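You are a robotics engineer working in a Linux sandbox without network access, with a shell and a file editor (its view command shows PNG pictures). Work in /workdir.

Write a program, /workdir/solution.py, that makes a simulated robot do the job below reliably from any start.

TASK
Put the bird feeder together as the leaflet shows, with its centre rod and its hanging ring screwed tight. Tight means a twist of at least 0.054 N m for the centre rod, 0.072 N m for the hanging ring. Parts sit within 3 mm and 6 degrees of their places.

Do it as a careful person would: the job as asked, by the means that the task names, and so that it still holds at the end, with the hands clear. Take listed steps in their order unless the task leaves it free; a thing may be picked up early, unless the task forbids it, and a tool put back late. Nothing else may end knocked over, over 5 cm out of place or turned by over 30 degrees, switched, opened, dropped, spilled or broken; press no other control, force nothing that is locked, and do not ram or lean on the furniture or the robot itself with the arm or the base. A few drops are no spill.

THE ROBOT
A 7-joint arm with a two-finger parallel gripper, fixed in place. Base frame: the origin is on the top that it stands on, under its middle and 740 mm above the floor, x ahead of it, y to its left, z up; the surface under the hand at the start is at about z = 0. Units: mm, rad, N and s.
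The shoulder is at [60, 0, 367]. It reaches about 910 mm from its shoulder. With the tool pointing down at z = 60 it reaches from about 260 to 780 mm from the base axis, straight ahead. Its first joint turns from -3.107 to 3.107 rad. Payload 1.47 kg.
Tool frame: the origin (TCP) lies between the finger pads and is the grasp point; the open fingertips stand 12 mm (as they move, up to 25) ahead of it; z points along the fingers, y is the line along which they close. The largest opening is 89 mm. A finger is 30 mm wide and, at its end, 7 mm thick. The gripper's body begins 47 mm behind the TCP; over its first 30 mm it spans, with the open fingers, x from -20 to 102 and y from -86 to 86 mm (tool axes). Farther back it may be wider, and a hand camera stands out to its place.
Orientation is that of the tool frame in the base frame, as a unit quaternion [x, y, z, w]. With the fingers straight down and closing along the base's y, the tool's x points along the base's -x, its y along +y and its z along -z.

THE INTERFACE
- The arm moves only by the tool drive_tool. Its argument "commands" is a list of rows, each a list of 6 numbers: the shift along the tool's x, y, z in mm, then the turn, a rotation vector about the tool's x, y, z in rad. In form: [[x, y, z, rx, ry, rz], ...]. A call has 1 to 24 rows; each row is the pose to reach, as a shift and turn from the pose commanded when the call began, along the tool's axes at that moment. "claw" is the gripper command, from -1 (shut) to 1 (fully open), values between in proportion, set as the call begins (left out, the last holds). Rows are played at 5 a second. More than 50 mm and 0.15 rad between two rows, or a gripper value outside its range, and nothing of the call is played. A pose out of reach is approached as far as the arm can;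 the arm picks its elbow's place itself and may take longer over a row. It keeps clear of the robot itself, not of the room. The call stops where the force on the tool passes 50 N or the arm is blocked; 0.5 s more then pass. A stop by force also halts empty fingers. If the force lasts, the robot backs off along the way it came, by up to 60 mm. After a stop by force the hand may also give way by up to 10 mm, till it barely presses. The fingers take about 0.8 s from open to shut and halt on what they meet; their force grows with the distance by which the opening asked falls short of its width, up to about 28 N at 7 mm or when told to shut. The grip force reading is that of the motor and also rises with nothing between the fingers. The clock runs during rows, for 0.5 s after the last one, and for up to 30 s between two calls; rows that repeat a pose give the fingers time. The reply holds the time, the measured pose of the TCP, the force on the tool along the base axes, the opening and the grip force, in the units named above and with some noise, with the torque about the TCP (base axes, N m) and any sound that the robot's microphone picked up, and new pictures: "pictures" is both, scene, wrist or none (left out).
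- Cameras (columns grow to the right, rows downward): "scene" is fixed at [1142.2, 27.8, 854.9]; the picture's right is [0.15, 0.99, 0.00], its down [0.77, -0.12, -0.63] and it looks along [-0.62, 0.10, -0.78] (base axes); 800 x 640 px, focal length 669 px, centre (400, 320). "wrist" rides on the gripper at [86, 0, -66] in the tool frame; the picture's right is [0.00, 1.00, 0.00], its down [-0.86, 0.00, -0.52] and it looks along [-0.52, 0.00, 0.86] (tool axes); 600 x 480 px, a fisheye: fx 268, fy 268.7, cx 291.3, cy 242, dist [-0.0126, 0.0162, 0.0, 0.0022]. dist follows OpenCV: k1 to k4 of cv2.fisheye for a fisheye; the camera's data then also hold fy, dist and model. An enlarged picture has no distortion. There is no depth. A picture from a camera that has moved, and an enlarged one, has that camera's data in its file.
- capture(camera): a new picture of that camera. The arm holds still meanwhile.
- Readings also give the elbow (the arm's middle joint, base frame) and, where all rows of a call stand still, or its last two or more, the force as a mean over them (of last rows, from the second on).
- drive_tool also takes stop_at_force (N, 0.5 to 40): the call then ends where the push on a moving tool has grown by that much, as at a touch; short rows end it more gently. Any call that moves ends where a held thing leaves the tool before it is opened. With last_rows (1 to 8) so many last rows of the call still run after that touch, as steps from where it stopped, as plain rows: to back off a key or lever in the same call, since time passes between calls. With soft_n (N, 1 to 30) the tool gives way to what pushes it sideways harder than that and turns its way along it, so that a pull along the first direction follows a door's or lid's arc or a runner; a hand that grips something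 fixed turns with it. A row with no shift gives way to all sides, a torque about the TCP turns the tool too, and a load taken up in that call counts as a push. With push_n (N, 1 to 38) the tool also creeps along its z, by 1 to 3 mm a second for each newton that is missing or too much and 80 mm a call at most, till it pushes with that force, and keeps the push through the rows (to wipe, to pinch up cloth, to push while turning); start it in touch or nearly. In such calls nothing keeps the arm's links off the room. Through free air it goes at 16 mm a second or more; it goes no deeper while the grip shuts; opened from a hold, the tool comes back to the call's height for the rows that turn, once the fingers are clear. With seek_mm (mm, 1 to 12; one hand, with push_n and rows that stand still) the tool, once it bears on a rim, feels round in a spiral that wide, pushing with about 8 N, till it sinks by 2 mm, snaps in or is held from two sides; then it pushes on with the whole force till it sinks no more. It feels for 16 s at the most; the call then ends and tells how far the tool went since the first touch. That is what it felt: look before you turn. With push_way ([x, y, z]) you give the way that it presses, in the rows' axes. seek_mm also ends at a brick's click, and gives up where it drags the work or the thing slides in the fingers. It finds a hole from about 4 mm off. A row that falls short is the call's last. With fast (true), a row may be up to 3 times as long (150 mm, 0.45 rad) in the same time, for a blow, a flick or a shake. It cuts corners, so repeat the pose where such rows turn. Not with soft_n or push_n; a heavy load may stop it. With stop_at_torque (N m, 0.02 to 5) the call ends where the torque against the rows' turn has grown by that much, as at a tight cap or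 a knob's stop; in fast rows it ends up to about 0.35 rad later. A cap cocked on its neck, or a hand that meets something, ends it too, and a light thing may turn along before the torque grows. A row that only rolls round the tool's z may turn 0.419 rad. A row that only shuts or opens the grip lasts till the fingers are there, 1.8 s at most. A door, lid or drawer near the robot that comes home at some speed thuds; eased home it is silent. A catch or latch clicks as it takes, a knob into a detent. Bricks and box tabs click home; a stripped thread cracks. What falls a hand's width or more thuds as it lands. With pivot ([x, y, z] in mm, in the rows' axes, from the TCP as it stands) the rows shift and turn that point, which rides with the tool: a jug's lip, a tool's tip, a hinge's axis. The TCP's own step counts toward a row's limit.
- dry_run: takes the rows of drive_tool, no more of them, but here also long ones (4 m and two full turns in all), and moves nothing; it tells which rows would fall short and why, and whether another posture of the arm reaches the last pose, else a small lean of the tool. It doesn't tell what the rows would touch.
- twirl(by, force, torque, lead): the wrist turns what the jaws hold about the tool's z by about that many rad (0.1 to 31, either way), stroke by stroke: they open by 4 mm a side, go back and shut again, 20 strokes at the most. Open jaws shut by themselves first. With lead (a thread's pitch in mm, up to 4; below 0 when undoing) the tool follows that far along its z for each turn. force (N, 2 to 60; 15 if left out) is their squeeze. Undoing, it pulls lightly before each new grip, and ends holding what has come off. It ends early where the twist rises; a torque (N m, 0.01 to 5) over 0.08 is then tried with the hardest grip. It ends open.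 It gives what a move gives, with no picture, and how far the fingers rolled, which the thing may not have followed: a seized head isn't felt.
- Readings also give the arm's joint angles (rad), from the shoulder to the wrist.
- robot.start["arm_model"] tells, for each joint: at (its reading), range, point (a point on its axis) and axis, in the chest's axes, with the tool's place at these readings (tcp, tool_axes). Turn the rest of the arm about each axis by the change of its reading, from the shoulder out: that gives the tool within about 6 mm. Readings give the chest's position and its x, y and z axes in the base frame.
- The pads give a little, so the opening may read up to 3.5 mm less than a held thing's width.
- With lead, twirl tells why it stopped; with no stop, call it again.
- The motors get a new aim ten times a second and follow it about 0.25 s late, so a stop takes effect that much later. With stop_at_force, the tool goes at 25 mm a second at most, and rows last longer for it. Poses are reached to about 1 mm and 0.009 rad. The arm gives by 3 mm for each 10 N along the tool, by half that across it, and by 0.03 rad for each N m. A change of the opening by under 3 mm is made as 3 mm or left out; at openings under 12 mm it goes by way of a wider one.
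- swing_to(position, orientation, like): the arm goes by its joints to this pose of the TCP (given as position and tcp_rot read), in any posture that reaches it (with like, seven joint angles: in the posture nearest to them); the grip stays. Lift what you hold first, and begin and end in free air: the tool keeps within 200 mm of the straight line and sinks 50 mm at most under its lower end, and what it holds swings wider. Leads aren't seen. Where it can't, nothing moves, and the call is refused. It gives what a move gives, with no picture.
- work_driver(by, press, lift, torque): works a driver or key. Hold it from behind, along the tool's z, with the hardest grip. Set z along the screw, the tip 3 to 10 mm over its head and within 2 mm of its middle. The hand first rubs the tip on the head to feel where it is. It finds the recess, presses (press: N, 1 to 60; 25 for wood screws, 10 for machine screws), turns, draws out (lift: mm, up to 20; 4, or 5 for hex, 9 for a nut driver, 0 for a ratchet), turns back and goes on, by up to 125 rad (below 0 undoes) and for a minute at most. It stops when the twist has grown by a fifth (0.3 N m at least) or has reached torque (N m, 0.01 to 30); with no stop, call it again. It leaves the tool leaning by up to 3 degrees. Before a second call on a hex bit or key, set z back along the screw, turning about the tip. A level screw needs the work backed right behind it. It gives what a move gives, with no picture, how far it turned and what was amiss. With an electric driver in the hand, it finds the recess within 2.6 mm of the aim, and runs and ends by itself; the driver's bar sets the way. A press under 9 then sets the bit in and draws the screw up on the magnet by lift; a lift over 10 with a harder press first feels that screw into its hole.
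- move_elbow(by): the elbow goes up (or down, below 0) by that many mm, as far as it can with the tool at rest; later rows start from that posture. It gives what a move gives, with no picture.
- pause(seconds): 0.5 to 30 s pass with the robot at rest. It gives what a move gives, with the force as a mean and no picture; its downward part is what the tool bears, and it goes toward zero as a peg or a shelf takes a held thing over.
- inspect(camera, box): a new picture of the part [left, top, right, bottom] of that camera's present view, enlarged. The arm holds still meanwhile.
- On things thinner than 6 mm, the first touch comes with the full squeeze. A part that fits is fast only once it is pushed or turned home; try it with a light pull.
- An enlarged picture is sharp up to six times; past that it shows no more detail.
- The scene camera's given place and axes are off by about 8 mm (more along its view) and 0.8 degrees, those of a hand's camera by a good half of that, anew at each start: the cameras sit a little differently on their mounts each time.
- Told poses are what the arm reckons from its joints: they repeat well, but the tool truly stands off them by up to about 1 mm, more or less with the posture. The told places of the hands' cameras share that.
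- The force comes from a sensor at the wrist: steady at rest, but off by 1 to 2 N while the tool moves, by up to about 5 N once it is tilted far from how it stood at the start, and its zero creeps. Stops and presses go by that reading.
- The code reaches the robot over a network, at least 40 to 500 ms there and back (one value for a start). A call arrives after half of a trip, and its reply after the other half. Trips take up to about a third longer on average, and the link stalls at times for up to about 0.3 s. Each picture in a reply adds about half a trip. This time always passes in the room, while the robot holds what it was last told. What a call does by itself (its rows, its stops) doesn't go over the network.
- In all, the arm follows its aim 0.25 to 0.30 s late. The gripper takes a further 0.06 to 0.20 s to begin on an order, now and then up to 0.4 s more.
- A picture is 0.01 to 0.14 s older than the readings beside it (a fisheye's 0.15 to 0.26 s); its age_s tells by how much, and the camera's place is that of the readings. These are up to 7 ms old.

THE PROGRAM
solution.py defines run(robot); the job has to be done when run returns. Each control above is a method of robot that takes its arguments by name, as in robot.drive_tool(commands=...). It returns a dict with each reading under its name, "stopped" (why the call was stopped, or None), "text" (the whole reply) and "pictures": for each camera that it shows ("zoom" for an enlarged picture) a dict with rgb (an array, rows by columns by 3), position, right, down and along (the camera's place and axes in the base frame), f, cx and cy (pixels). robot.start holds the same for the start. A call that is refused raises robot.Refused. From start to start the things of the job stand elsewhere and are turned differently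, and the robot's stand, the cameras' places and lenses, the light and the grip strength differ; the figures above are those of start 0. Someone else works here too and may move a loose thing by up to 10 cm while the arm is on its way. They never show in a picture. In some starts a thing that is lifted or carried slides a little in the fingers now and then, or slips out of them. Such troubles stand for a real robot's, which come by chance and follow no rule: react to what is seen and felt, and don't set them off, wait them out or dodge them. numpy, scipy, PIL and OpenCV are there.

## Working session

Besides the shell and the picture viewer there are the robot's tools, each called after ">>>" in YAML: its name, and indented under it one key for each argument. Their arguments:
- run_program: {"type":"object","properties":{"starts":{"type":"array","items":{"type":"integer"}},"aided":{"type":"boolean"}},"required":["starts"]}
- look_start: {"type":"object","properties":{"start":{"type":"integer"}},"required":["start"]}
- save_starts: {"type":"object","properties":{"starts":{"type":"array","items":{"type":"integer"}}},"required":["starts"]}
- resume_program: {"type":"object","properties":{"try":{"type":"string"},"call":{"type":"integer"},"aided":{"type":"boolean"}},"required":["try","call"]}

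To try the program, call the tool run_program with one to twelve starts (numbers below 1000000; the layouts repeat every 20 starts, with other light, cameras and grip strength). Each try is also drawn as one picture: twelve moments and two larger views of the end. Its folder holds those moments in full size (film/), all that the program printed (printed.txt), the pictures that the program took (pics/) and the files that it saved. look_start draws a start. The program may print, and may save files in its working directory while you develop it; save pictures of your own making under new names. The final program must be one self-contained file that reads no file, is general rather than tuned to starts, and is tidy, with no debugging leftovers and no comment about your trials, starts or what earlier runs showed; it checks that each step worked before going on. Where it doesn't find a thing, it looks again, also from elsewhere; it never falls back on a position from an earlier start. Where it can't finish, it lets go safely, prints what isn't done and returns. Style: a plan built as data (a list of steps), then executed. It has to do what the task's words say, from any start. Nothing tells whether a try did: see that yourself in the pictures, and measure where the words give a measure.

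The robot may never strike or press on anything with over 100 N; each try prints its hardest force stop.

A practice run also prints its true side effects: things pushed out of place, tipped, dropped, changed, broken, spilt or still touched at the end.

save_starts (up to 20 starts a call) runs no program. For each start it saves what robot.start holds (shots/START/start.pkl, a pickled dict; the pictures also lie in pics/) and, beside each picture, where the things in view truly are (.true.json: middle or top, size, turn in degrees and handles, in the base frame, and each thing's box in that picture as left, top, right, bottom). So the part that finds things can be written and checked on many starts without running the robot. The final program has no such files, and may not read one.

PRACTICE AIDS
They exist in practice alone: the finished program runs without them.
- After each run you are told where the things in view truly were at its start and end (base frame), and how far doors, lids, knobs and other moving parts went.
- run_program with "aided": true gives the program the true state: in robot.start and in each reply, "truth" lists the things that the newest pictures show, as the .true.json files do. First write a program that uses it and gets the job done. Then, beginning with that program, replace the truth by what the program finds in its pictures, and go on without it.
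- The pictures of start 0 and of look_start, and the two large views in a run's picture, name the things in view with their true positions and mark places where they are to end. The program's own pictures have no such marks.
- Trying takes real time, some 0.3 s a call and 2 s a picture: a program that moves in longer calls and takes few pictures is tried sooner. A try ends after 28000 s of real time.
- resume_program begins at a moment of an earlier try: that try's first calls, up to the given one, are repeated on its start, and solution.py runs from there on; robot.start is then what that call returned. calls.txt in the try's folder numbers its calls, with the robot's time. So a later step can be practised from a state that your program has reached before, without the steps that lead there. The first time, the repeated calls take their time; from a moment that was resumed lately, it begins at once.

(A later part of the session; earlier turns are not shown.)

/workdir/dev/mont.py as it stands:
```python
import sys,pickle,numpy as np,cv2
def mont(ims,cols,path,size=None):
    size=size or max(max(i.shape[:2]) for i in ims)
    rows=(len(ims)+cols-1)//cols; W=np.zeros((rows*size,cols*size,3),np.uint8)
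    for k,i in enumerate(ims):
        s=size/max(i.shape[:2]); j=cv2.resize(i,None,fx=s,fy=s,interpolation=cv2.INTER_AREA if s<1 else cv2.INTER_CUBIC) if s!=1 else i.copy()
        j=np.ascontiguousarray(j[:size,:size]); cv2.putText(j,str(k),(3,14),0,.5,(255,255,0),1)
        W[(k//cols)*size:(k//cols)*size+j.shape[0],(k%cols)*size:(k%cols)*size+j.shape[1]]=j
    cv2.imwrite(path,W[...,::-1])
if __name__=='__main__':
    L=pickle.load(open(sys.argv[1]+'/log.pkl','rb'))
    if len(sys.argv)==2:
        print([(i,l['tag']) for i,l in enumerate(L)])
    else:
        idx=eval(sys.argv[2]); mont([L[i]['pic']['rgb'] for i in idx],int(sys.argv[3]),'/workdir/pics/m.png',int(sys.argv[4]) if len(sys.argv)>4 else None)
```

```bash
cd /workdir; cat src/e_sight.py
```

```text
# ---------------------------------------------------------------- finding the things

# Where to look first for the things around the feeder base: in its frame, and how far around.
AROUND_BASE = {"rack": ((220, -90, 0), 90), "tray": ((-260, -20, 0), 90), "leaflet": ((0, 200, 0), 130)}
FLAT = (3, 3, 0.2, 0.001, 0.001, 0.03)
STANDING = (2, 2, 0.4, 0.012, 0.012, 0.04)


def kind_of(name):
    return name.split()[0]


class Sight:
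    """Looks for the things and keeps their places up to date."""

    def __init__(self, arm, space):
        self.arm, self.space, self.things = arm, space, space.things
        self.feeder = ["base"]

    def viewpoint(self, point, distance, side, pitch, earlier):
        """A free tool pose from which the hand camera faces a point, apart from earlier views."""
        joints, eye, ahead = self.arm.joints, self.arm.mount[:3, 3], self.arm.mount[:3, 2]
        options = itertools.product(np.arange(-2.0, 2.01, 0.25), (-0.3, 0, 0.25, 0.5, 0.75, 1.0), (1.0, 1.3, 1.7))
        screens = [self.things[name] for name in ("leaflet", "stand")]
        for turned, tilt, scale in sorted(options, key=lambda o: abs(o[0] - side) + 1.5 * abs(o[1] - pitch) + 2 * o[2]):
            axes = pointing_down(joints.bearing(point) + turned, tilt)
            tool = pose(point - axes @ (eye + scale * distance * ahead), axes)
            if any(unit(point - view.eye) @ axes @ ahead > np.cos(0.42) for view in earlier):
                continue
            angles = joints.solve(tool)
            if (angles is not None and joints.strain(angles) < 0.25
                    and not any(body.hides(point[None], carry(tool, eye))[0] for body in screens)
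                    and self.space.free(tool, angles, WIDEST, self.arm.held, 25)):
                return tool
        raise Trouble("no viewpoint is in reach")

    def views(self, points, distance, margin, sides, pitch=0.25):
        """Pictures of some points from several sides."""
        views, middle = [], (points.min(0) + points.max(0)) / 2
        for side in sides if self.arm.angles[6] * sides[0] < 0 else sides[::-1]:
            self.space.travel(self.viewpoint(middle, distance, side, pitch, views))
            self.arm.rest()
            views.append(self.arm.look(points, margin))
        return views

    def sketch(self):
        """Places the base, the trays and the leaflet roughly, from the fixed camera."""
        arm, shoulder = self.arm, pose(self.arm.joints.points[0])
        arm.line(raised(arm.tool, max(420 - arm.tool[2, 3], 0)))
        for swing in (0, 0.5, -1.0):
            if swing:
                self.space.travel(shoulder @ spin(swing) @ inv(shoulder) @ arm.tool)
            views = [View(arm.robot.capture(camera="scene")["pictures"]["scene"], covers=[arm.hand])]
            base = search(Body(SHAPES["base"], pose(greenest_spot(views))), views, 25, np.pi / 4, finest=2)
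            guesses = [{name: search(Body(SHAPES[name], base.pose @ spin(side) @ pose(place)), views, reach, 0.25, finest=3)
                        for name, (place, reach) in AROUND_BASE.items()} for side in QUARTERS]
            found = max(guesses, key=lambda guess: sum(support(body, views, within=2) for body in guess.values()))
            if min(support(body, views, within=2) for body in (base, found["rack"], found["tray"])) > 0.5:
                self.things.update(found, base=base)
                self.fill_holders()
                return views
        raise Trouble("the feeder base and the trays were not found")

    def fill_holders(self):
        for kind, holders in HOLDERS.items():
            for number, holder in enumerate(holders, 1):
                self.things[f"{kind} {number}"] = Body(SHAPES[kind], self.things["rack"].pose @ holder)

    def calibrate(self):
        """Finds how the hand camera really sits, from pictures of the base all around."""
        base, mount, views, apparent = self.things["base"], self.arm.mount, [], []
        way = -1 if self.arm.angles[6] > 0 else 1
        for side, pitch, reach in ((1.9, 0, 45), (0.7, 0.5, 20), (-0.5, 0, 20), (-1.9, 0, 20)):
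            views += self.views(base.vertices, 230, reach, [way * side], pitch)
            base = refine(search(base, views[-1:], reach, 0.08), views[-1:], (5, 5, 5, 0.01, 0.01, 0.03), windows=(3, 2, 1))
            if support(base, views[-1:]) < 0.4:
                raise Trouble("the feeder base is not where it was seen")
            apparent.append(base.pose)
            base = Body(base.shape, pose(base.pose[:3, 3] * (1, 1, 0), (0, 0, heading(base.pose))))

        def unpack(numbers):
            return mount @ nudge(numbers[:6], (6,) * 3 + (0.01,) * 3), base.pose @ nudge(numbers[6:], (9, 9, 0.15, 0, 0, 0.03))

        def placed(numbers):
            camera, place = unpack(numbers)
            return [view.pose @ inv(view.tool @ camera) @ place for view in views]

        numbers = fit_outlines([(base.shape, view, ()) for view in views], placed, 12, (1.0, 1.5, 1.0, 0.8), apparent)
        if min(support(Body(base.shape, at), [view], within=0.9) for at, view in zip(placed(numbers), views)) < 0.4:
            raise Trouble("the pictures of the feeder base do not agree")
        self.arm.mount, place = unpack(numbers)
        table = sample(views[1].colours(), views[1].project(base.centre + 108 * around(UP, 60)))
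        self.arm.tint = np.median(table, 0) * (1, 1, 0)
        shift = (place - self.things["base"].pose)[:3, 3] * (1, 1, 0)
        for body in self.space.others("stand", "mast", "base"):
            body.pose = shifted(body.pose, shift)
        self.things["base"].pose = place

    def survey(self):
        """Finds the base, the trays, the leaflet and every part."""
        scene = self.sketch()
        self.calibrate()
        for tray in ("rack", "tray"):
            body = self.things[tray]
            views = self.views(body.vertices, 370, 60, (1.0, -1.0))
            self.things[tray] = refine(search(body, views, 30, 0.08), views, FLAT)
            if support(self.things[tray], views, within=1.2) < 0.5:
                raise Trouble(f"the {tray} is not where it was seen")
            if tray == "rack":
                self.fill_holders()
                lost = [name for name in self.things if kind_of(name) in HOLDERS and not self.in_holder(name, views)]
            else:
                lost = [step.name for step in PLAN[::-1] if step.name not in self.things and kind_of(step.name) not in HOLDERS]
            for name in lost:
                self.things.pop(name, None)
            for name in lost:
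                self.spot(name, views, self.things[tray].centre, 230)
        self.align(scene[0])

    def align(self, view):
        """Corrects the fixed camera's pose by the known things, then places the leaflet with it."""
        known = [self.things[name] for name in ("base", "rack", "tray")]
        seen = [search(body, [view], 45, 0.06, finest=2).pose for body in known]
        axes = view.pose

        def placed(numbers):
            return [axes @ nudge(numbers, (8, 8, 12, 0.014, 0.014, 0.014)) @ inv(axes) @ body.pose for body in known]

        numbers = fit_outlines([(body.shape, view, ()) for body in known], placed, 6, (3, 3, 2), seen)
        view.pose = known[0].pose @ inv(placed(numbers)[0]) @ axes
        self.things["leaflet"] = search(self.things["leaflet"], [view], 35, 0.08, finest=2)

    def shows(self, name, body, views):
        """How well the pictures bear out a part's outline and colour, from 0 to 1."""
        colour = colouring(body, views, kind_of(name))[0]
        return support(body, views, self.space.others(name)) * min(0.4 + 2 * colour, 1)

    def in_holder(self, name, views):
        body = refine(self.things[name], views, (0.7, 0.7, 0.3, 0.01, 0.01, 0.01), self.space.others(name))
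        return self.shows(name, body, views) > 0.58

    def floor_at(self, point):
        """The height of what a loose part rests on there."""
        for name in ("rack", "tray", "base"):
            body = self.things[name]
            if body.distance((point * (1, 1, 0) + 2 * UP)[None])[0] < 0:
                return body.shape.floor
        return 0.0

    def fit_loose(self, name, body, views, reach):
        """Fits a loose part: one that stands rests on the floor under it, one that lies may lean."""
        covers = self.space.others(name)
        if lean(body.pose) > 0.3:
            return lean_into_place(body, views, covers, reach)
        body = Body(body.shape, raised(body.pose, self.floor_at(body.centre) - body.vertices[:, 2].min()))
        return refine(search(body, views, reach, 0.25, covers), views, STANDING, covers)

    def spot(self, name, views, middle, reach):
        """Searches pictures for a part whose place isn't known; tells whether it was found."""
        kind, bare = kind_of(name), [view.without(self.space.others(name)) for view in views]
        middle, best = middle * (1, 1, 0) + 3 * UP, (0, None)
        for tilts in (KINDS[kind].tilts[:1], KINDS[kind].tilts[1:]):
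            for _, body in hunt(kind, bare, middle, reach, rad(tilts))[:3]:
                body = self.fit_loose(name, body, bare, 9)
                best = max(best, (self.shows(name, body, bare), body), key=lambda find: find[0])
                dbg("spot", name, xyz(body.pose), round(self.shows(name, body, bare), 2))
                if best[0] > 0.8:
                    break
            if best[0] > 0.62 and kind not in HOLDERS:
                break
        if best[0] > 0.5:
            self.things[name] = best[1]
        return best[0] > 0.5

    def find(self, name, near):
        """Looks for a part around the given points, then all over the work."""
        self.things.pop(name, None)
        middles = [self.things[area].centre for area in ("base", "rack", "tray")]
        middles.sort(key=lambda middle: norm(middle - near[0]))
        for middle in (*near, *middles):
            middle = middle * (1, 1, 0) + 10 * UP
            views = self.views(middle + 180 * around(UP, 8), 370, 20, (1.0, -1.0))
            if self.spot(name, views, middle, 210):
                return
        raise Trouble(f"the {name} was not found")

    def follow(self, names, views, reach=0.0, freedom=(1.5, 1.5, 0.5, 0.001, 0.001, 0.012)):
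        """Moves a group of things together to fit the pictures; returns how well they then show."""
        bodies = [self.things[name] for name in names]
        covers = self.space.others(*names) + ([self.arm.load] if self.arm.held else [])
        axes = pose(bodies[0].centre)
        if reach:
            found = search(bodies[0], views, reach, reach / 200, covers + bodies[1:])
            move = found.pose @ inv(bodies[0].pose)
            bodies = [Body(body.shape, move @ body.pose) for body in bodies]
        move = common_move(bodies, views, freedom, covers, axes)
        bodies = [Body(body.shape, move @ body.pose) for body in bodies]
        shown = np.concatenate([borne_out(body, views, covers + [b for b in bodies if b is not body]) for body in bodies])
        return dict(zip(names, bodies)), shown.sum() / max(len(shown), 40)

    def measure_load(self, views):
        """Measures how the part sits in the fingers; returns how well it then shows."""
        load, covers = self.arm.load, self.space.others()
        pads = self.arm.tool @ pose((0, 0, fingertip(self.arm.opening) - 6), (np.pi / 2, 0, 0))
        freedom = (1.5, 1.5, 0.25, 0.012, 0.012, 0.03)
        tries = [refine(body, views, freedom, covers, pads) for body in (load, search(load, views, 10, 0.2, covers, pads, 0.6))]
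        scores = [support(body, views, covers) for body in tries]
        best = int(scores[1] > scores[0] + 0.05)
        dbg("load", np.array(scores), [np.r_[(inv(pads) @ b.pose @ inv(load.pose) @ pads)[:3, 3], np.degrees(turn_of(inv(pads) @ b.pose @ inv(load.pose) @ pads))] for b in tries[best:best + 1]])
        self.arm.held = Body(load.shape, inv(self.arm.tool) @ tries[best].pose)
        return scores[best]
```

```bash
cd /workdir; cat src/f_job.py src/z_run.py; cat b build.sh dev/hook.py dev/x1.py
```

```text
# ---------------------------------------------------------------- choosing grips

HOVER = 62.0
ROOM = 5.0


@dataclass
class Place:
    """Where a part is to go: a pose in the frame of the first of its guides, under a mouth."""
    guides: list
    seat: np.ndarray
    mouth: float
    final: bool = False


@dataclass
class Move:
    """A way to move a part: its grip, and its pose at the start and at the place."""
    grip: Grip
    start: np.ndarray
    place: Place
    seat: np.ndarray


def open_width(grip):
    return min(grip.width + 2 * ROOM, WIDEST)


def backed(tool, distance):
    return tool @ pose((0, 0, -distance))


class Planner:
    """Chooses a grip that is in reach and clear of everything, both where a part is and where it goes."""

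    def __init__(self, space):
        self.space, self.joints, self.things = space, space.joints, space.things
        self.failed = []

    def effort(self, name, part, grip, lift):
        """The cost of having the hand on a part at a pose, lifting it, and leaving it; None if it can't."""
        tool, body, wide = part @ grip.tool, Body(SHAPES[kind_of(name)], part), open_width(grip)
        checks = [(tool, wide, 0.7), (raised(tool, lift), grip.width, 3), (backed(tool, HOVER), wide, 5), (tool, grip.width, 0.7)]
        checks += [(raised(tool, h), grip.width, 2) for h in np.arange(12, lift, 20)] + [(backed(tool, d), wide, 2) for d in (15, 35)]
        if tool[2, 2] > -0.45 or gap_between(Body(hand_shape(round(grip.width + 2)), tool), body, 0.5) < 0.5:
            return None
        postures = [self.joints.solve(at) for at, _, _ in checks[:3]]
        if any(angles is None for angles in postures) or np.ptp(postures, axis=0).max() > 0.9:
            return None
        for (at, opening, margin), angles in zip(checks, postures + postures[:1] * len(checks)):
            if not self.space.free(at, angles, opening, None, margin, [name]):
                return None
        hand = Body(hand_shape(round(wide)), tool)
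        room = min(gap_between(hand, other, 6) for other in self.space.others(name, "tray", "rack", "base"))
        distrust = sum(apart(tool, other) < 25 and norm(turn_of(inv(tool) @ other)) < 0.3 for other in self.failed)
        return 3 * max(map(self.joints.strain, postures)) + 0.15 * (6 - room) + 2 * distrust

    def cheapest(self, name, part, grip, lift):
        """The best of the turns that leave the part the same: its cost, and the part's pose so turned."""
        options = [part @ spin(angle) for angle in KINDS[kind_of(name)].turns]
        costs = [0.1 * self.joints.wrist_turn(option @ grip.tool) ** 2 for option in options]
        best = np.inf, None
        for k in np.argsort(costs):
            effort = self.effort(name, options[k], grip, lift) if costs[k] < best[0] - 0.05 else None
            if effort is not None and costs[k] + effort < best[0]:
                best = costs[k] + effort, options[k]
        return best

    def lift(self, name):
        """How far a part has to rise to be free of what it stands in."""
        body = self.things[name]
        return next((h for h in range(15, 190, 10) if self.space.clear(Body(body.shape, raised(body.pose, h)), 7, [name])), 25)

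    def choose(self, name, places):
        """The best move of a part to the first of the places that it can be brought to."""
        lift, picks = self.lift(name), {}
        for place in places:
            frame, best = self.things[place.guides[0]].pose, (np.inf, None)
            for k, grip in sorted(enumerate(KINDS[kind_of(name)].grips), key=lambda item: item[1].cost):
                if grip.cost < best[0] and not (place.final and grip.makeshift):
                    picks[k] = picks.get(k) or self.cheapest(name, self.things[name].pose, grip, lift)
                    if grip.cost + picks[k][0] < best[0]:
                        cost, seat = self.cheapest(name, frame @ place.seat, grip, place.mouth - place.seat[2, 3] + 14)
                        if grip.cost + picks[k][0] + cost < best[0]:
                            best = grip.cost + picks[k][0] + cost, Move(grip, picks[k][1], place, inv(frame) @ seat)
            if best[1]:
                dbg("choose", name, "cost %.2f" % best[0], "final", place.final, "pick", xyz(best[1].start @ best[1].grip.tool), "put", xyz(frame @ best[1].seat @ best[1].grip.tool))
                return best[1]
        raise Trouble(f"no grip of the {name} is in reach")


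# ---------------------------------------------------------------- the job

class Job:
    def __init__(self, robot):
        self.arm = Arm(robot)
        self.space = Space(self.arm)
        self.things = self.space.things
        self.sight = Sight(self.arm, self.space)
        self.planner = Planner(self.space)

    def places(self, step):
        """The part's seat, then places where it can be stood up for a better grip."""
        kind, feeder = kind_of(step.name), self.sight.feeder
        yield Place(feeder, step.seat, step.mouth, final=True)
        if kind == "perch":
            yield Place(feeder, raised(step.seat, step.mouth - step.seat[2, 3] - 8), step.mouth)
        elif kind in HOLDERS:
            for holder in HOLDERS[kind]:
                if self.vacant(step.name, self.things["rack"].pose @ holder, "rack"):
                    yield Place(["rack"], holder, TRAY_FLOOR + HOLDER_DEPTH[kind])
        else:
            tray, shoulder = self.things["tray"].pose, self.arm.joints.points[0]
            spots = [pose(point + TRAY_FLOOR * UP) for point in plane_grid((70, 105), 35).reshape(-1, 3)]
            for spot in sorted(spots, key=lambda spot: abs(norm(((tray @ spot)[:3, 3] - shoulder)[:2]) - 450))[:12]:
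                if self.vacant(step.name, raised(tray @ spot, 6), margin=5):
                    yield Place(["tray"], spot, TRAY_FLOOR + 2)

    def vacant(self, name, place, *skip, margin=2):
        return self.space.clear(Body(SHAPES[kind_of(name)], place), margin, [name, *skip])

    def pick(self, step):
        """Looks at the part from just above, takes it and lifts it clear."""
        arm, name = self.arm, step.name
        move = self.planner.choose(name, self.places(step))
        if abs(arm.opening - open_width(move.grip)) > 3:
            arm.fingers(open_width(move.grip))
        self.space.travel(backed(move.start @ move.grip.tool, HOVER))
        arm.rest()
        body, covers = Body(self.things[name].shape, move.start), self.space.others(name)
        views = [arm.look(body.vertices, 14)]
        seen = refine(search(body, views, 4, 0.05, covers), views, FLAT, covers)
        dbg("pick", name, "moved", (seen.pose - body.pose)[:3, 3], xyz(seen.pose), "shows %.2f" % self.sight.shows(name, seen, views))
        if self.sight.shows(name, seen, views) < 0.45:
            raise Trouble(f"the {name} is not where it was seen")
        self.things[name] = seen
        tool, lift = seen.pose @ move.grip.tool, self.planner.lift(name)
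        arm.line(backed(tool, 30))
        if not arm.line(tool, 6, stop_at_force=7) and apart(arm.tool, tool) > 2.5:
            arm.line(backed(tool, HOVER))
            raise Trouble(f"the fingers met something on the way to the {name}")
        arm.fingers(0)
        dbg("gripped", arm.opening, arm.force)
        if not -min(3.8, 0.7 * move.grip.width) < arm.opening - move.grip.width < 2:
            arm.fingers(open_width(move.grip))
            arm.line(backed(tool, HOVER))
            raise Trouble(f"the fingers did not close on the {name}")
        held = inv(arm.tool) @ self.things.pop(name).pose
        held[1, 3] = inv(move.grip.tool)[1, 3]
        arm.held, arm.width = Body(seen.shape, held), move.grip.width
        arm.line(raised(arm.tool, lift), 8)
        dbg("lifted", arm.force)
        return move

    def aim(self, move):
        """Brings the part over its place and measures both; returns the pose it is to end in."""
        arm, place = self.arm, move.place
        entry = place.mouth - place.seat[2, 3]
        goal = self.things[place.guides[0]].pose @ move.seat
        self.space.travel(raised(goal @ inv(arm.held.pose), entry + 14))
        arm.rest()
        mouth = raised(goal, entry)[:3, 3] + 30 * around(UP, 6)
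        views = [arm.look(np.r_[arm.load.vertices, mouth], 10)]
        if self.sight.measure_load(views) < 0.4:
            raise Trouble("the part doesn't show in the fingers")
        views.append(arm.look(np.vstack([self.things[name].vertices for name in place.guides]), 10))
        bodies, shown = self.sight.follow(place.guides, views)
        dbg("guides %.2f" % shown, xyz(bodies[place.guides[0]].pose) - xyz(self.things[place.guides[0]].pose))
        self.things.update(bodies)
        return self.things[place.guides[0]].pose @ move.seat

    def height(self, goal):
        return (self.arm.load.pose - goal)[2, 3]

    def sink(self, goal, height, stride, force):
        """Lowers the part to a height over its seat; tells whether it got there without meeting anything."""
        done = self.arm.line(raised(goal @ inv(self.arm.held.pose), height), stride, rest=0, stop_at_force=force)
        dbg("sink", height, "->", (self.arm.load.pose - goal)[:3, 3], self.arm.force, 'STOP' if self.arm.stopped else '')
        return done

    def put(self, step, move):
        arm, entry = self.arm, move.place.mouth - move.place.seat[2, 3]
        goal = self.aim(move)
        tool = goal @ inv(arm.held.pose)
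        arm.line(raised(tool, entry + 3), 6)
        if self.sink(goal, max(entry - 16, -6), 1.5, 6) and entry > 16 - 6:
            if entry < 34 or self.sink(goal, 12, 6, 6):
                self.sink(goal, -8, 1.5, 6)
        if step.twist and move.place.final:
            self.screw(step, goal)
        elif move.place.final:
            self.sink(goal, self.height(goal) - 8, 1.0, 12)
        part = arm.load
        arm.held = None
        arm.fingers(open_width(move.grip))
        self.things[step.name] = part
        arm.line(backed(arm.tool, 25), 8)
        arm.line(backed(arm.tool, HOVER - 25))
        arm.rest()
        views = [arm.look(part.vertices, 20), arm.look(np.vstack([self.things[name].vertices for name in move.place.guides]), 10)]
        bodies, shown = self.sight.follow(move.place.guides, views[1:], 5)
        dbg("after %.2f" % shown, xyz(bodies[move.place.guides[0]].pose) - xyz(self.things[move.place.guides[0]].pose))
        self.things.update(bodies)
        goal, covers = self.things[move.place.guides[0]].pose @ move.seat, self.space.others(step.name)
        seen = refine(part, views, (1, 1, 1, 0.02, 0.02, 0.02), covers)
        dbg("put", step.name, "felt", xyz(inv(self.things["base"].pose) @ part.pose), "seen", xyz(inv(self.things["base"].pose) @ seen.pose), "%.2f" % support(seen, views, covers))
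        self.things[step.name] = Body(part.shape, raised(goal, (seen.pose - goal)[2, 3]))
        if move.place.final:
            self.sight.feeder.append(step.name)

    def screw(self, step, goal):
        arm = self.arm
        held, arm.held = arm.held, None
        ring = step.name == "ring"
        span = np.pi if ring else 4.4
        tool = goal @ inv(held.pose)
        home = raised(tool, (arm.tool - tool)[2, 3] - 1.0)
        angle = 0
        first = arm.joints.wrist_turn(home)
        for stroke in range(20):
            end = 2.2 - first if not ring else span / 2
            speed = 0.1 if ring else 0.3
            while angle < end - 0.01:
                count = min(int((end - angle) / speed) + 1, 24)
                to = min(end, angle + 24 * speed)
                change = inv(arm.aim) @ raised(home, -(to - angle) / (2 * np.pi))
                rows = np.outer(np.arange(1, count + 1) / count, np.r_[change[:3, 3], 0, 0, to - angle])
                arm.drive(rows, stop_at_torque=step.twist)
                home = raised(home, -(to - angle) / (2 * np.pi))
                angle = to
                dbg("stroke", stroke, (arm.tool @ held.pose - goal)[:3, 3], arm.force, arm.moment, arm.angles[6], (arm.stopped or '')[:50])
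                if arm.stopped:
                    arm.held = held
                    return
            arm.fingers(40 if ring else 20)
            change = inv(arm.aim) @ home
            count = int(span / 0.4) + 1
            arm.drive(np.outer(np.minimum(np.arange(1, count + 2) / count, 1), np.r_[change[:3, 3], 0, 0, -span]))
            angle -= span
            arm.fingers(0)
        arm.held = held

    def fit(self, step):
        while step.name not in self.sight.feeder:
            self.put(step, self.pick(step))

def run(robot):
    job = Job(robot)
    job.sight.survey()
    for step in PLAN:
        job.fit(step)
#!/bin/bash
# ./b LAST [resume state]
cd /workdir; printf 'LAST = "%s"\nRESUME = "%s"\n' "$1" "${2:+/workdir/runs/$2}" > /tmp/cfg.py; ./build.sh dev "dev/x1.py /tmp/cfg.py"
#!/bin/bash
# build.sh            -> final program;  build.sh dev [extra.py] -> with development hooks
cd /workdir
if [ "$1" = dev ]; then cat src/*.py dev/hook.py $2 > solution.py; else cat src/*.py | grep -v '^\s*dbg(' > solution.py; fi
python3 -m py_compile solution.py && wc -l solution.py; rm -rf __pycache__


# ======== development hooks (not part of the final program)
import pickle as _pk, time as _time, traceback as _tb, sys as _sys
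np.set_printoptions(precision=2, suppress=True, linewidth=220)
_LOG = []; _CALLS = [0]; _STATE = {}
def xyz(T): return np.r_[T[:3, 3], np.degrees(heading(T)), np.degrees(lean(T))].round(2)
class _Robot:
    def __init__(s, r): s.r = r; s.start = r.start; s.Refused = r.Refused; s.f = open('calls.log', 'w')
    def __getattr__(s, name):
        def call(**k):
            t = _time.time(); a = getattr(s.r, name)(**k); _CALLS[0] += 1
            if a.get('truth'): _STATE['truth'] = a['truth']
            kk = {x: y for x, y in k.items() if x not in ('commands', 'like', 'orientation')}
            extra = [l for l in a['text'].split('\n') if l.split(':')[0] not in ('time', 'position', 'tcp_rot', 'ft_force', 'moment', 'finger_gap', 'grasp_force', 'joint angles', 'elbow', 'chest position', 'chest axes', "joints allow a turn about the tool's z of")] if name not in ('inspect', 'capture') else ''
            if name in ('inspect', 'capture'): print(_CALLS[0], name, kk, 'pic', len(_LOG), file=s.f, flush=True)
            else: print(_CALLS[0], name, kk, len(k.get('commands', ())), np.array(k['commands'][-1]) if 'commands' in k else '', '->', a.get('time'), a.get('position'), 'f', a.get('ft_force'), 'm', a.get('moment'), 'gap', a.get('finger_gap'), 'q', np.array(a.get('joint angles', [])), extra, '%.1fs' % (_time.time() - t), file=s.f, flush=True)
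            return a
        return call
_view_init = View.__init__
def _init(self, picture, tool=None, mount=None, *a, **k):
    _view_init(self, picture, tool, mount, *a, **k)
    arm = _STATE.get('arm'); space = _STATE.get('space')
    self.index = len(_LOG)
    _LOG.append(dict(pic=picture, tint=self.tint, tool=tool, mount=mount, call=_CALLS[0], opening=arm and arm.opening, truth=_STATE.get('truth'),
                     held=arm and arm.held and (_kind(arm.held), arm.held.pose.copy()),
                     things=space and {n: b.pose.copy() for n, b in space.things.items()}))
View.__init__ = _init
def _kind(body): return [k for k, v in SHAPES.items() if v is body.shape][0]
_space_init = Space.__init__
def _sinit(self, arm): _space_init(self, arm); _STATE.update(arm=arm, space=self)
Space.__init__ = _sinit
def dbg(*a): print('#%d' % _CALLS[0], *a)
_run = run
def run(robot):
    t = _time.time()
    try:
        (dev_main if 'dev_main' in globals() else _run)(_Robot(robot))
    except Exception:
        _tb.print_exc(file=_sys.stdout)
    finally:
        sp = _STATE.get('space')
        _pk.dump(dict(views=_LOG, things=sp and {n: b.pose for n, b in sp.things.items()}, mount=sp and sp.arm.mount), open('log.pkl', 'wb'))
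        print('calls', _CALLS[0], 'pictures', len(_LOG), 'real %.0f s' % (_time.time() - t), 'cpu %.0f s' % _time.process_time())

def _save(job, tag):
    _pk.dump(dict(things={n: b.pose for n, b in job.things.items()}, mount=job.arm.mount, tint=job.arm.tint, feeder=job.sight.feeder, call=_CALLS[0] + _STATE.get('call0', 0),
                  wrist={k: v for k, v in _LOG[0]['pic'].items()}), open('state_%s.pkl' % tag.replace(' ', ''), 'wb'))
    dbg('== state', tag, 'call', _CALLS[0] + _STATE.get('call0', 0))
def dev_main(robot):
    if RESUME:
        st = _pk.load(open(RESUME, 'rb')); robot.start.setdefault('pictures', {})['wrist'] = st['wrist']; _STATE['call0'] = st['call']
    job = Job(robot)
    if RESUME:
        job.things.update({n: Body(SHAPES[kind_of(n)], p) for n, p in st['things'].items()}); job.arm.mount = st['mount']; job.arm.tint = st['tint']; job.sight.feeder[:] = st['feeder']
        b = job.things['base']; b.pose = pose(b.pose[:3, 3] * (1, 1, 0), (0, 0, heading(b.pose)))
        for step in PLAN:
            if step.name in st['feeder']: job.things[step.name].pose = b.pose @ step.seat
    else:
        job.sight.survey(); _save(job, 'survey')
    for step in PLAN:
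        if step.name not in job.sight.feeder:
            job.fit(step); _save(job, step.name)
            if step.name == LAST: break
```

View /workdir/start0/pics/000_scene.png

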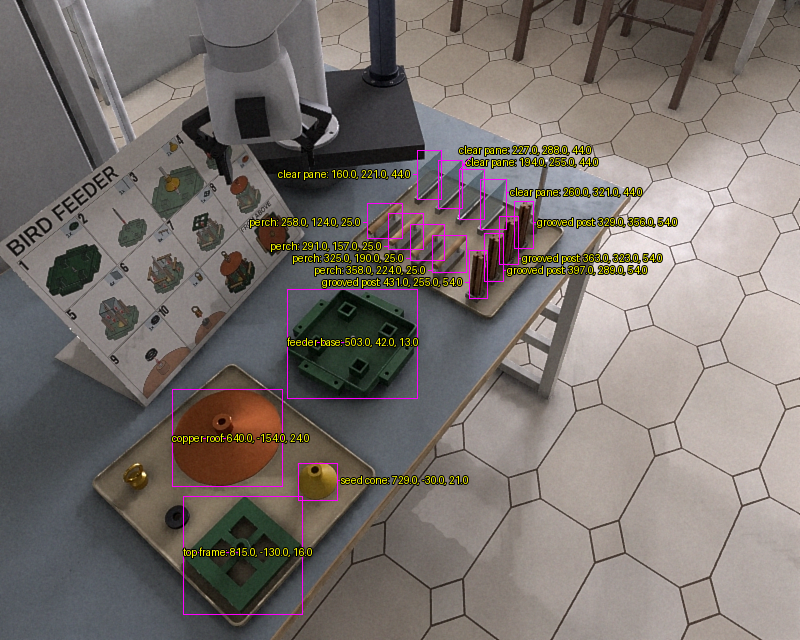

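```bash
cd /workdir; cat dev/tools.py dev/v.py dev/t7.py; ls runs shots; cat src_v1/c_vision.py | grep -n "def common_move" -A14
```

```text
import sys,pickle,glob,json; sys.path.insert(0,'/workdir/dev')
import numpy as np
np.set_printoptions(precision=2,suppress=True,linewidth=200)
for f in sorted(glob.glob('/workdir/src/*.py')): exec(compile(open(f).read(),f,'exec'),globals())
from mont import mont
M0=np.array([[0,1,0],[-.8557,0,-.5175],[-.5175,0,.8557]]).T; m0=np.array([86,0,-66.])
def overlay(view,bodies,covers=(),crop=True,size=600,pad=15,gamma=1):
    U=[view.project(visible_edges(b,view,covers,3)[0]) for b in bodies]; A=np.vstack(U)
    lo,hi=np.zeros(2,int),view.size
    if crop and len(A): lo=np.maximum(A.min(0)-pad,0).astype(int); hi=np.minimum(A.max(0)+pad,view.size).astype(int)
    im=view.rgb[lo[1]:hi[1],lo[0]:hi[0]]; k=size/max(im.shape[:2]); im=cv2.resize(im,None,fx=k,fy=k,interpolation=cv2.INTER_CUBIC)
    if gamma!=1: im=(255*(im/255.)**gamma).astype(np.uint8)
    for j,V in enumerate(U):
        for u in (V-lo+.5)*k-.5: cv2.circle(im,tuple((u*16).astype(int).tolist()),11,[(255,0,255),(0,255,255),(255,255,0)][j%3],-1,16,4)
    return im
def oldview(l,cal=pickle.load(open('/workdir/dev/cal0.pkl','rb'))):
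    if l['camera']=='scene': return View(l['pic'])
    T=told_pose(l['pic'])[:3,:3]@M0.T
    return View(l['pic'],pose(l['pic']['position']-T@m0-[1.2,-1.2,0],T),pose(m0+cal[3:],turn(cal[:3])@M0))
def start(s): return pickle.load(open(f'/workdir/shots/{s}/start.pkl','rb'))
def truth(s): return json.load(open(f'/workdir/shots/{s}/pics/000_scene.true.json'))['things']
def show(ims,cols=3,size=None): mont(ims,min(cols,len(ims)),'/workdir/pics/m.png',size)
def xyz(T): return np.r_[T[:3,3],np.degrees(heading(T)),np.degrees(lean(T))]
def load(run):
    L=pickle.load(open(f'/workdir/runs/{run}/log.pkl','rb')); return L
def logview(l,mount=None):
    v=View(l['pic'],l['tool'],l['mount'] if mount is None else mount,[Body(hand_shape(round(l['opening']),False),l['tool'])] if l['tool'] is not None else [],l.get('tint',(-.08,.08,0))); return v
def bodies(l): return {n:Body(SHAPES[n.split()[0]],p) for n,p in l['things'].items()}
class FakeRobot:
    def __init__(s,n): s.start=start(n)
def fake(n,things=None,mount=None,tool=None):
    arm=Arm(FakeRobot(n)); sp=Space(arm)
    if things: sp.things.update({k:Body(SHAPES[k.split()[0]],p.copy()) for k,p in things.items()})
    if mount is not None: arm.mount=mount
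    if tool is not None: arm.tool=tool; arm.angles=arm.joints.solve(tool)
    return arm,sp
def dbg(*a): print(*a)
from tools import *
# v.py run idx,idx,.. [raw]  : logged pictures with the model (as known when taken) drawn in
L=load(sys.argv[1]); ims=[]; raw=len(sys.argv)>3 and 'r' in sys.argv[3]; nxt=len(sys.argv)>3 and 'n' in sys.argv[3]
for i in eval('['+sys.argv[2]+']'):
    l=L['views'][i]; v=logview(l); src=L['views'][i+1] if nxt and i+1<len(L['views']) else (dict(things=L['things']) if nxt else l)
    B=[b for n,b in bodies(src).items() if n not in('stand','mast','leaflet')]
    if l['held']: B.append(Body(SHAPES[l['held'][0]],l['tool']@l['held'][1]))
    im=cv2.resize(v.rgb,(600,600*v.size[1]//v.size[0])); im=(255*(im/255.)**.75).astype(np.uint8); k=600/v.size[0]
    if not raw:
        for j,b in enumerate(B):
            P=visible_edges(b,v,[o for o in B if o is not b],5)[0]
            for u in (v.project(P)+.5)*k-.5: cv2.circle(im,tuple((u*16).astype(int).tolist()),12,(255,0,255) if not(l['held'] and b is B[-1]) else (0,255,255),-1,16,4)
    cv2.putText(im,'%d #%d'%(i,l['call']),(5,20),0,.6,(255,255,0),2); ims.append(im)
show(ims,int(sys.argv[4]) if len(sys.argv)>4 else 3)
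from tools import *
import time
# offline planning of a whole job on nominal places
def nominal(s):
    T=truth(s); arm,sp=fake(s); job=Job(FakeRobot(s)); th=job.things
    g=lambda n:[t for t in T if t['name']==n]
    P=lambda t,z:pose((*t['centre'][:2],z),(0,0,rad(t['yaw'])))
    th['base']=Body(SHAPES['base'],P(g('feeder base')[0],0)); th['rack']=Body(SHAPES['rack'],P(g('grooved post')[0],0)); job.sight.fill_holders()
    tr=P(g('copper roof')[0],0)@pose((-41,-61,0)); th['tray']=Body(SHAPES['tray'],tr)
    for kind,p in dict(frame=(-61,-83),roof=(41,61),cone=(71,-88),washer=(-84,19),ring=(-84,101.5)).items(): th[kind]=Body(SHAPES[kind],tr@pose((*p,4)))
    v=View(start(s)['pictures']['scene']); a=heading(th['rack'].pose); b=th['base'].pose; b=b@spin(np.round(wrap(a-heading(b))/(np.pi/2))*np.pi/2)
    th['leaflet']=search(Body(SHAPES['leaflet'],b@pose((0,200,0))),[v],130,.25,finest=3)
    return job
if __name__=='__main__':
  for s in eval(sys.argv[1]):
    job=nominal(s); print('start',s)
    for step in PLAN:
      for _ in range(3):
        t=time.time()
        try: m=job.planner.choose(step.name,job.places(step))
        except Trouble as e: print(e); break
        job.things[step.name].pose=job.things[m.place.guides[0]].pose@m.seat
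        if time.time()-t>3: print('   %.1f s'%(time.time()-t))
        if m.place.final: break
runs:
002_start0
004_start0
005_start0
006_start0
007_start0
008_start0
009_start0
010_start0
010_start1
010_start4
010_start5
011_start0
012_start0
013_start0
014_start0
015_start0
016_start0

shots:
0
1
2
20
21
22
23
24
25
26
28
29
3
4
41
44
45
48
5
6
8
9
195:def common_move(bodies, views, freedom, covers, axes, windows=(1.6, 1.1, 0.8, 0.6)):
196-    """The one rigid move that best fits the outlines of all the bodies to the pictures.
197-
198-    freedom holds the expected errors in three shifts and three turns along axes.
199-    """
200-    def move(numbers):
201-        return axes @ nudge(numbers, freedom) @ inv(axes)
202-
203-    def placed(numbers):
204-        shift = move(numbers)
205-        return [shift @ body.pose for body in bodies for _ in views]
206-
207-    sightings = [(body.shape, view, [*covers, *(other for other in bodies if other is not body)])
208-                 for body in bodies for view in views]
209-    return move(fit_outlines(sightings, placed, 6, windows))
```

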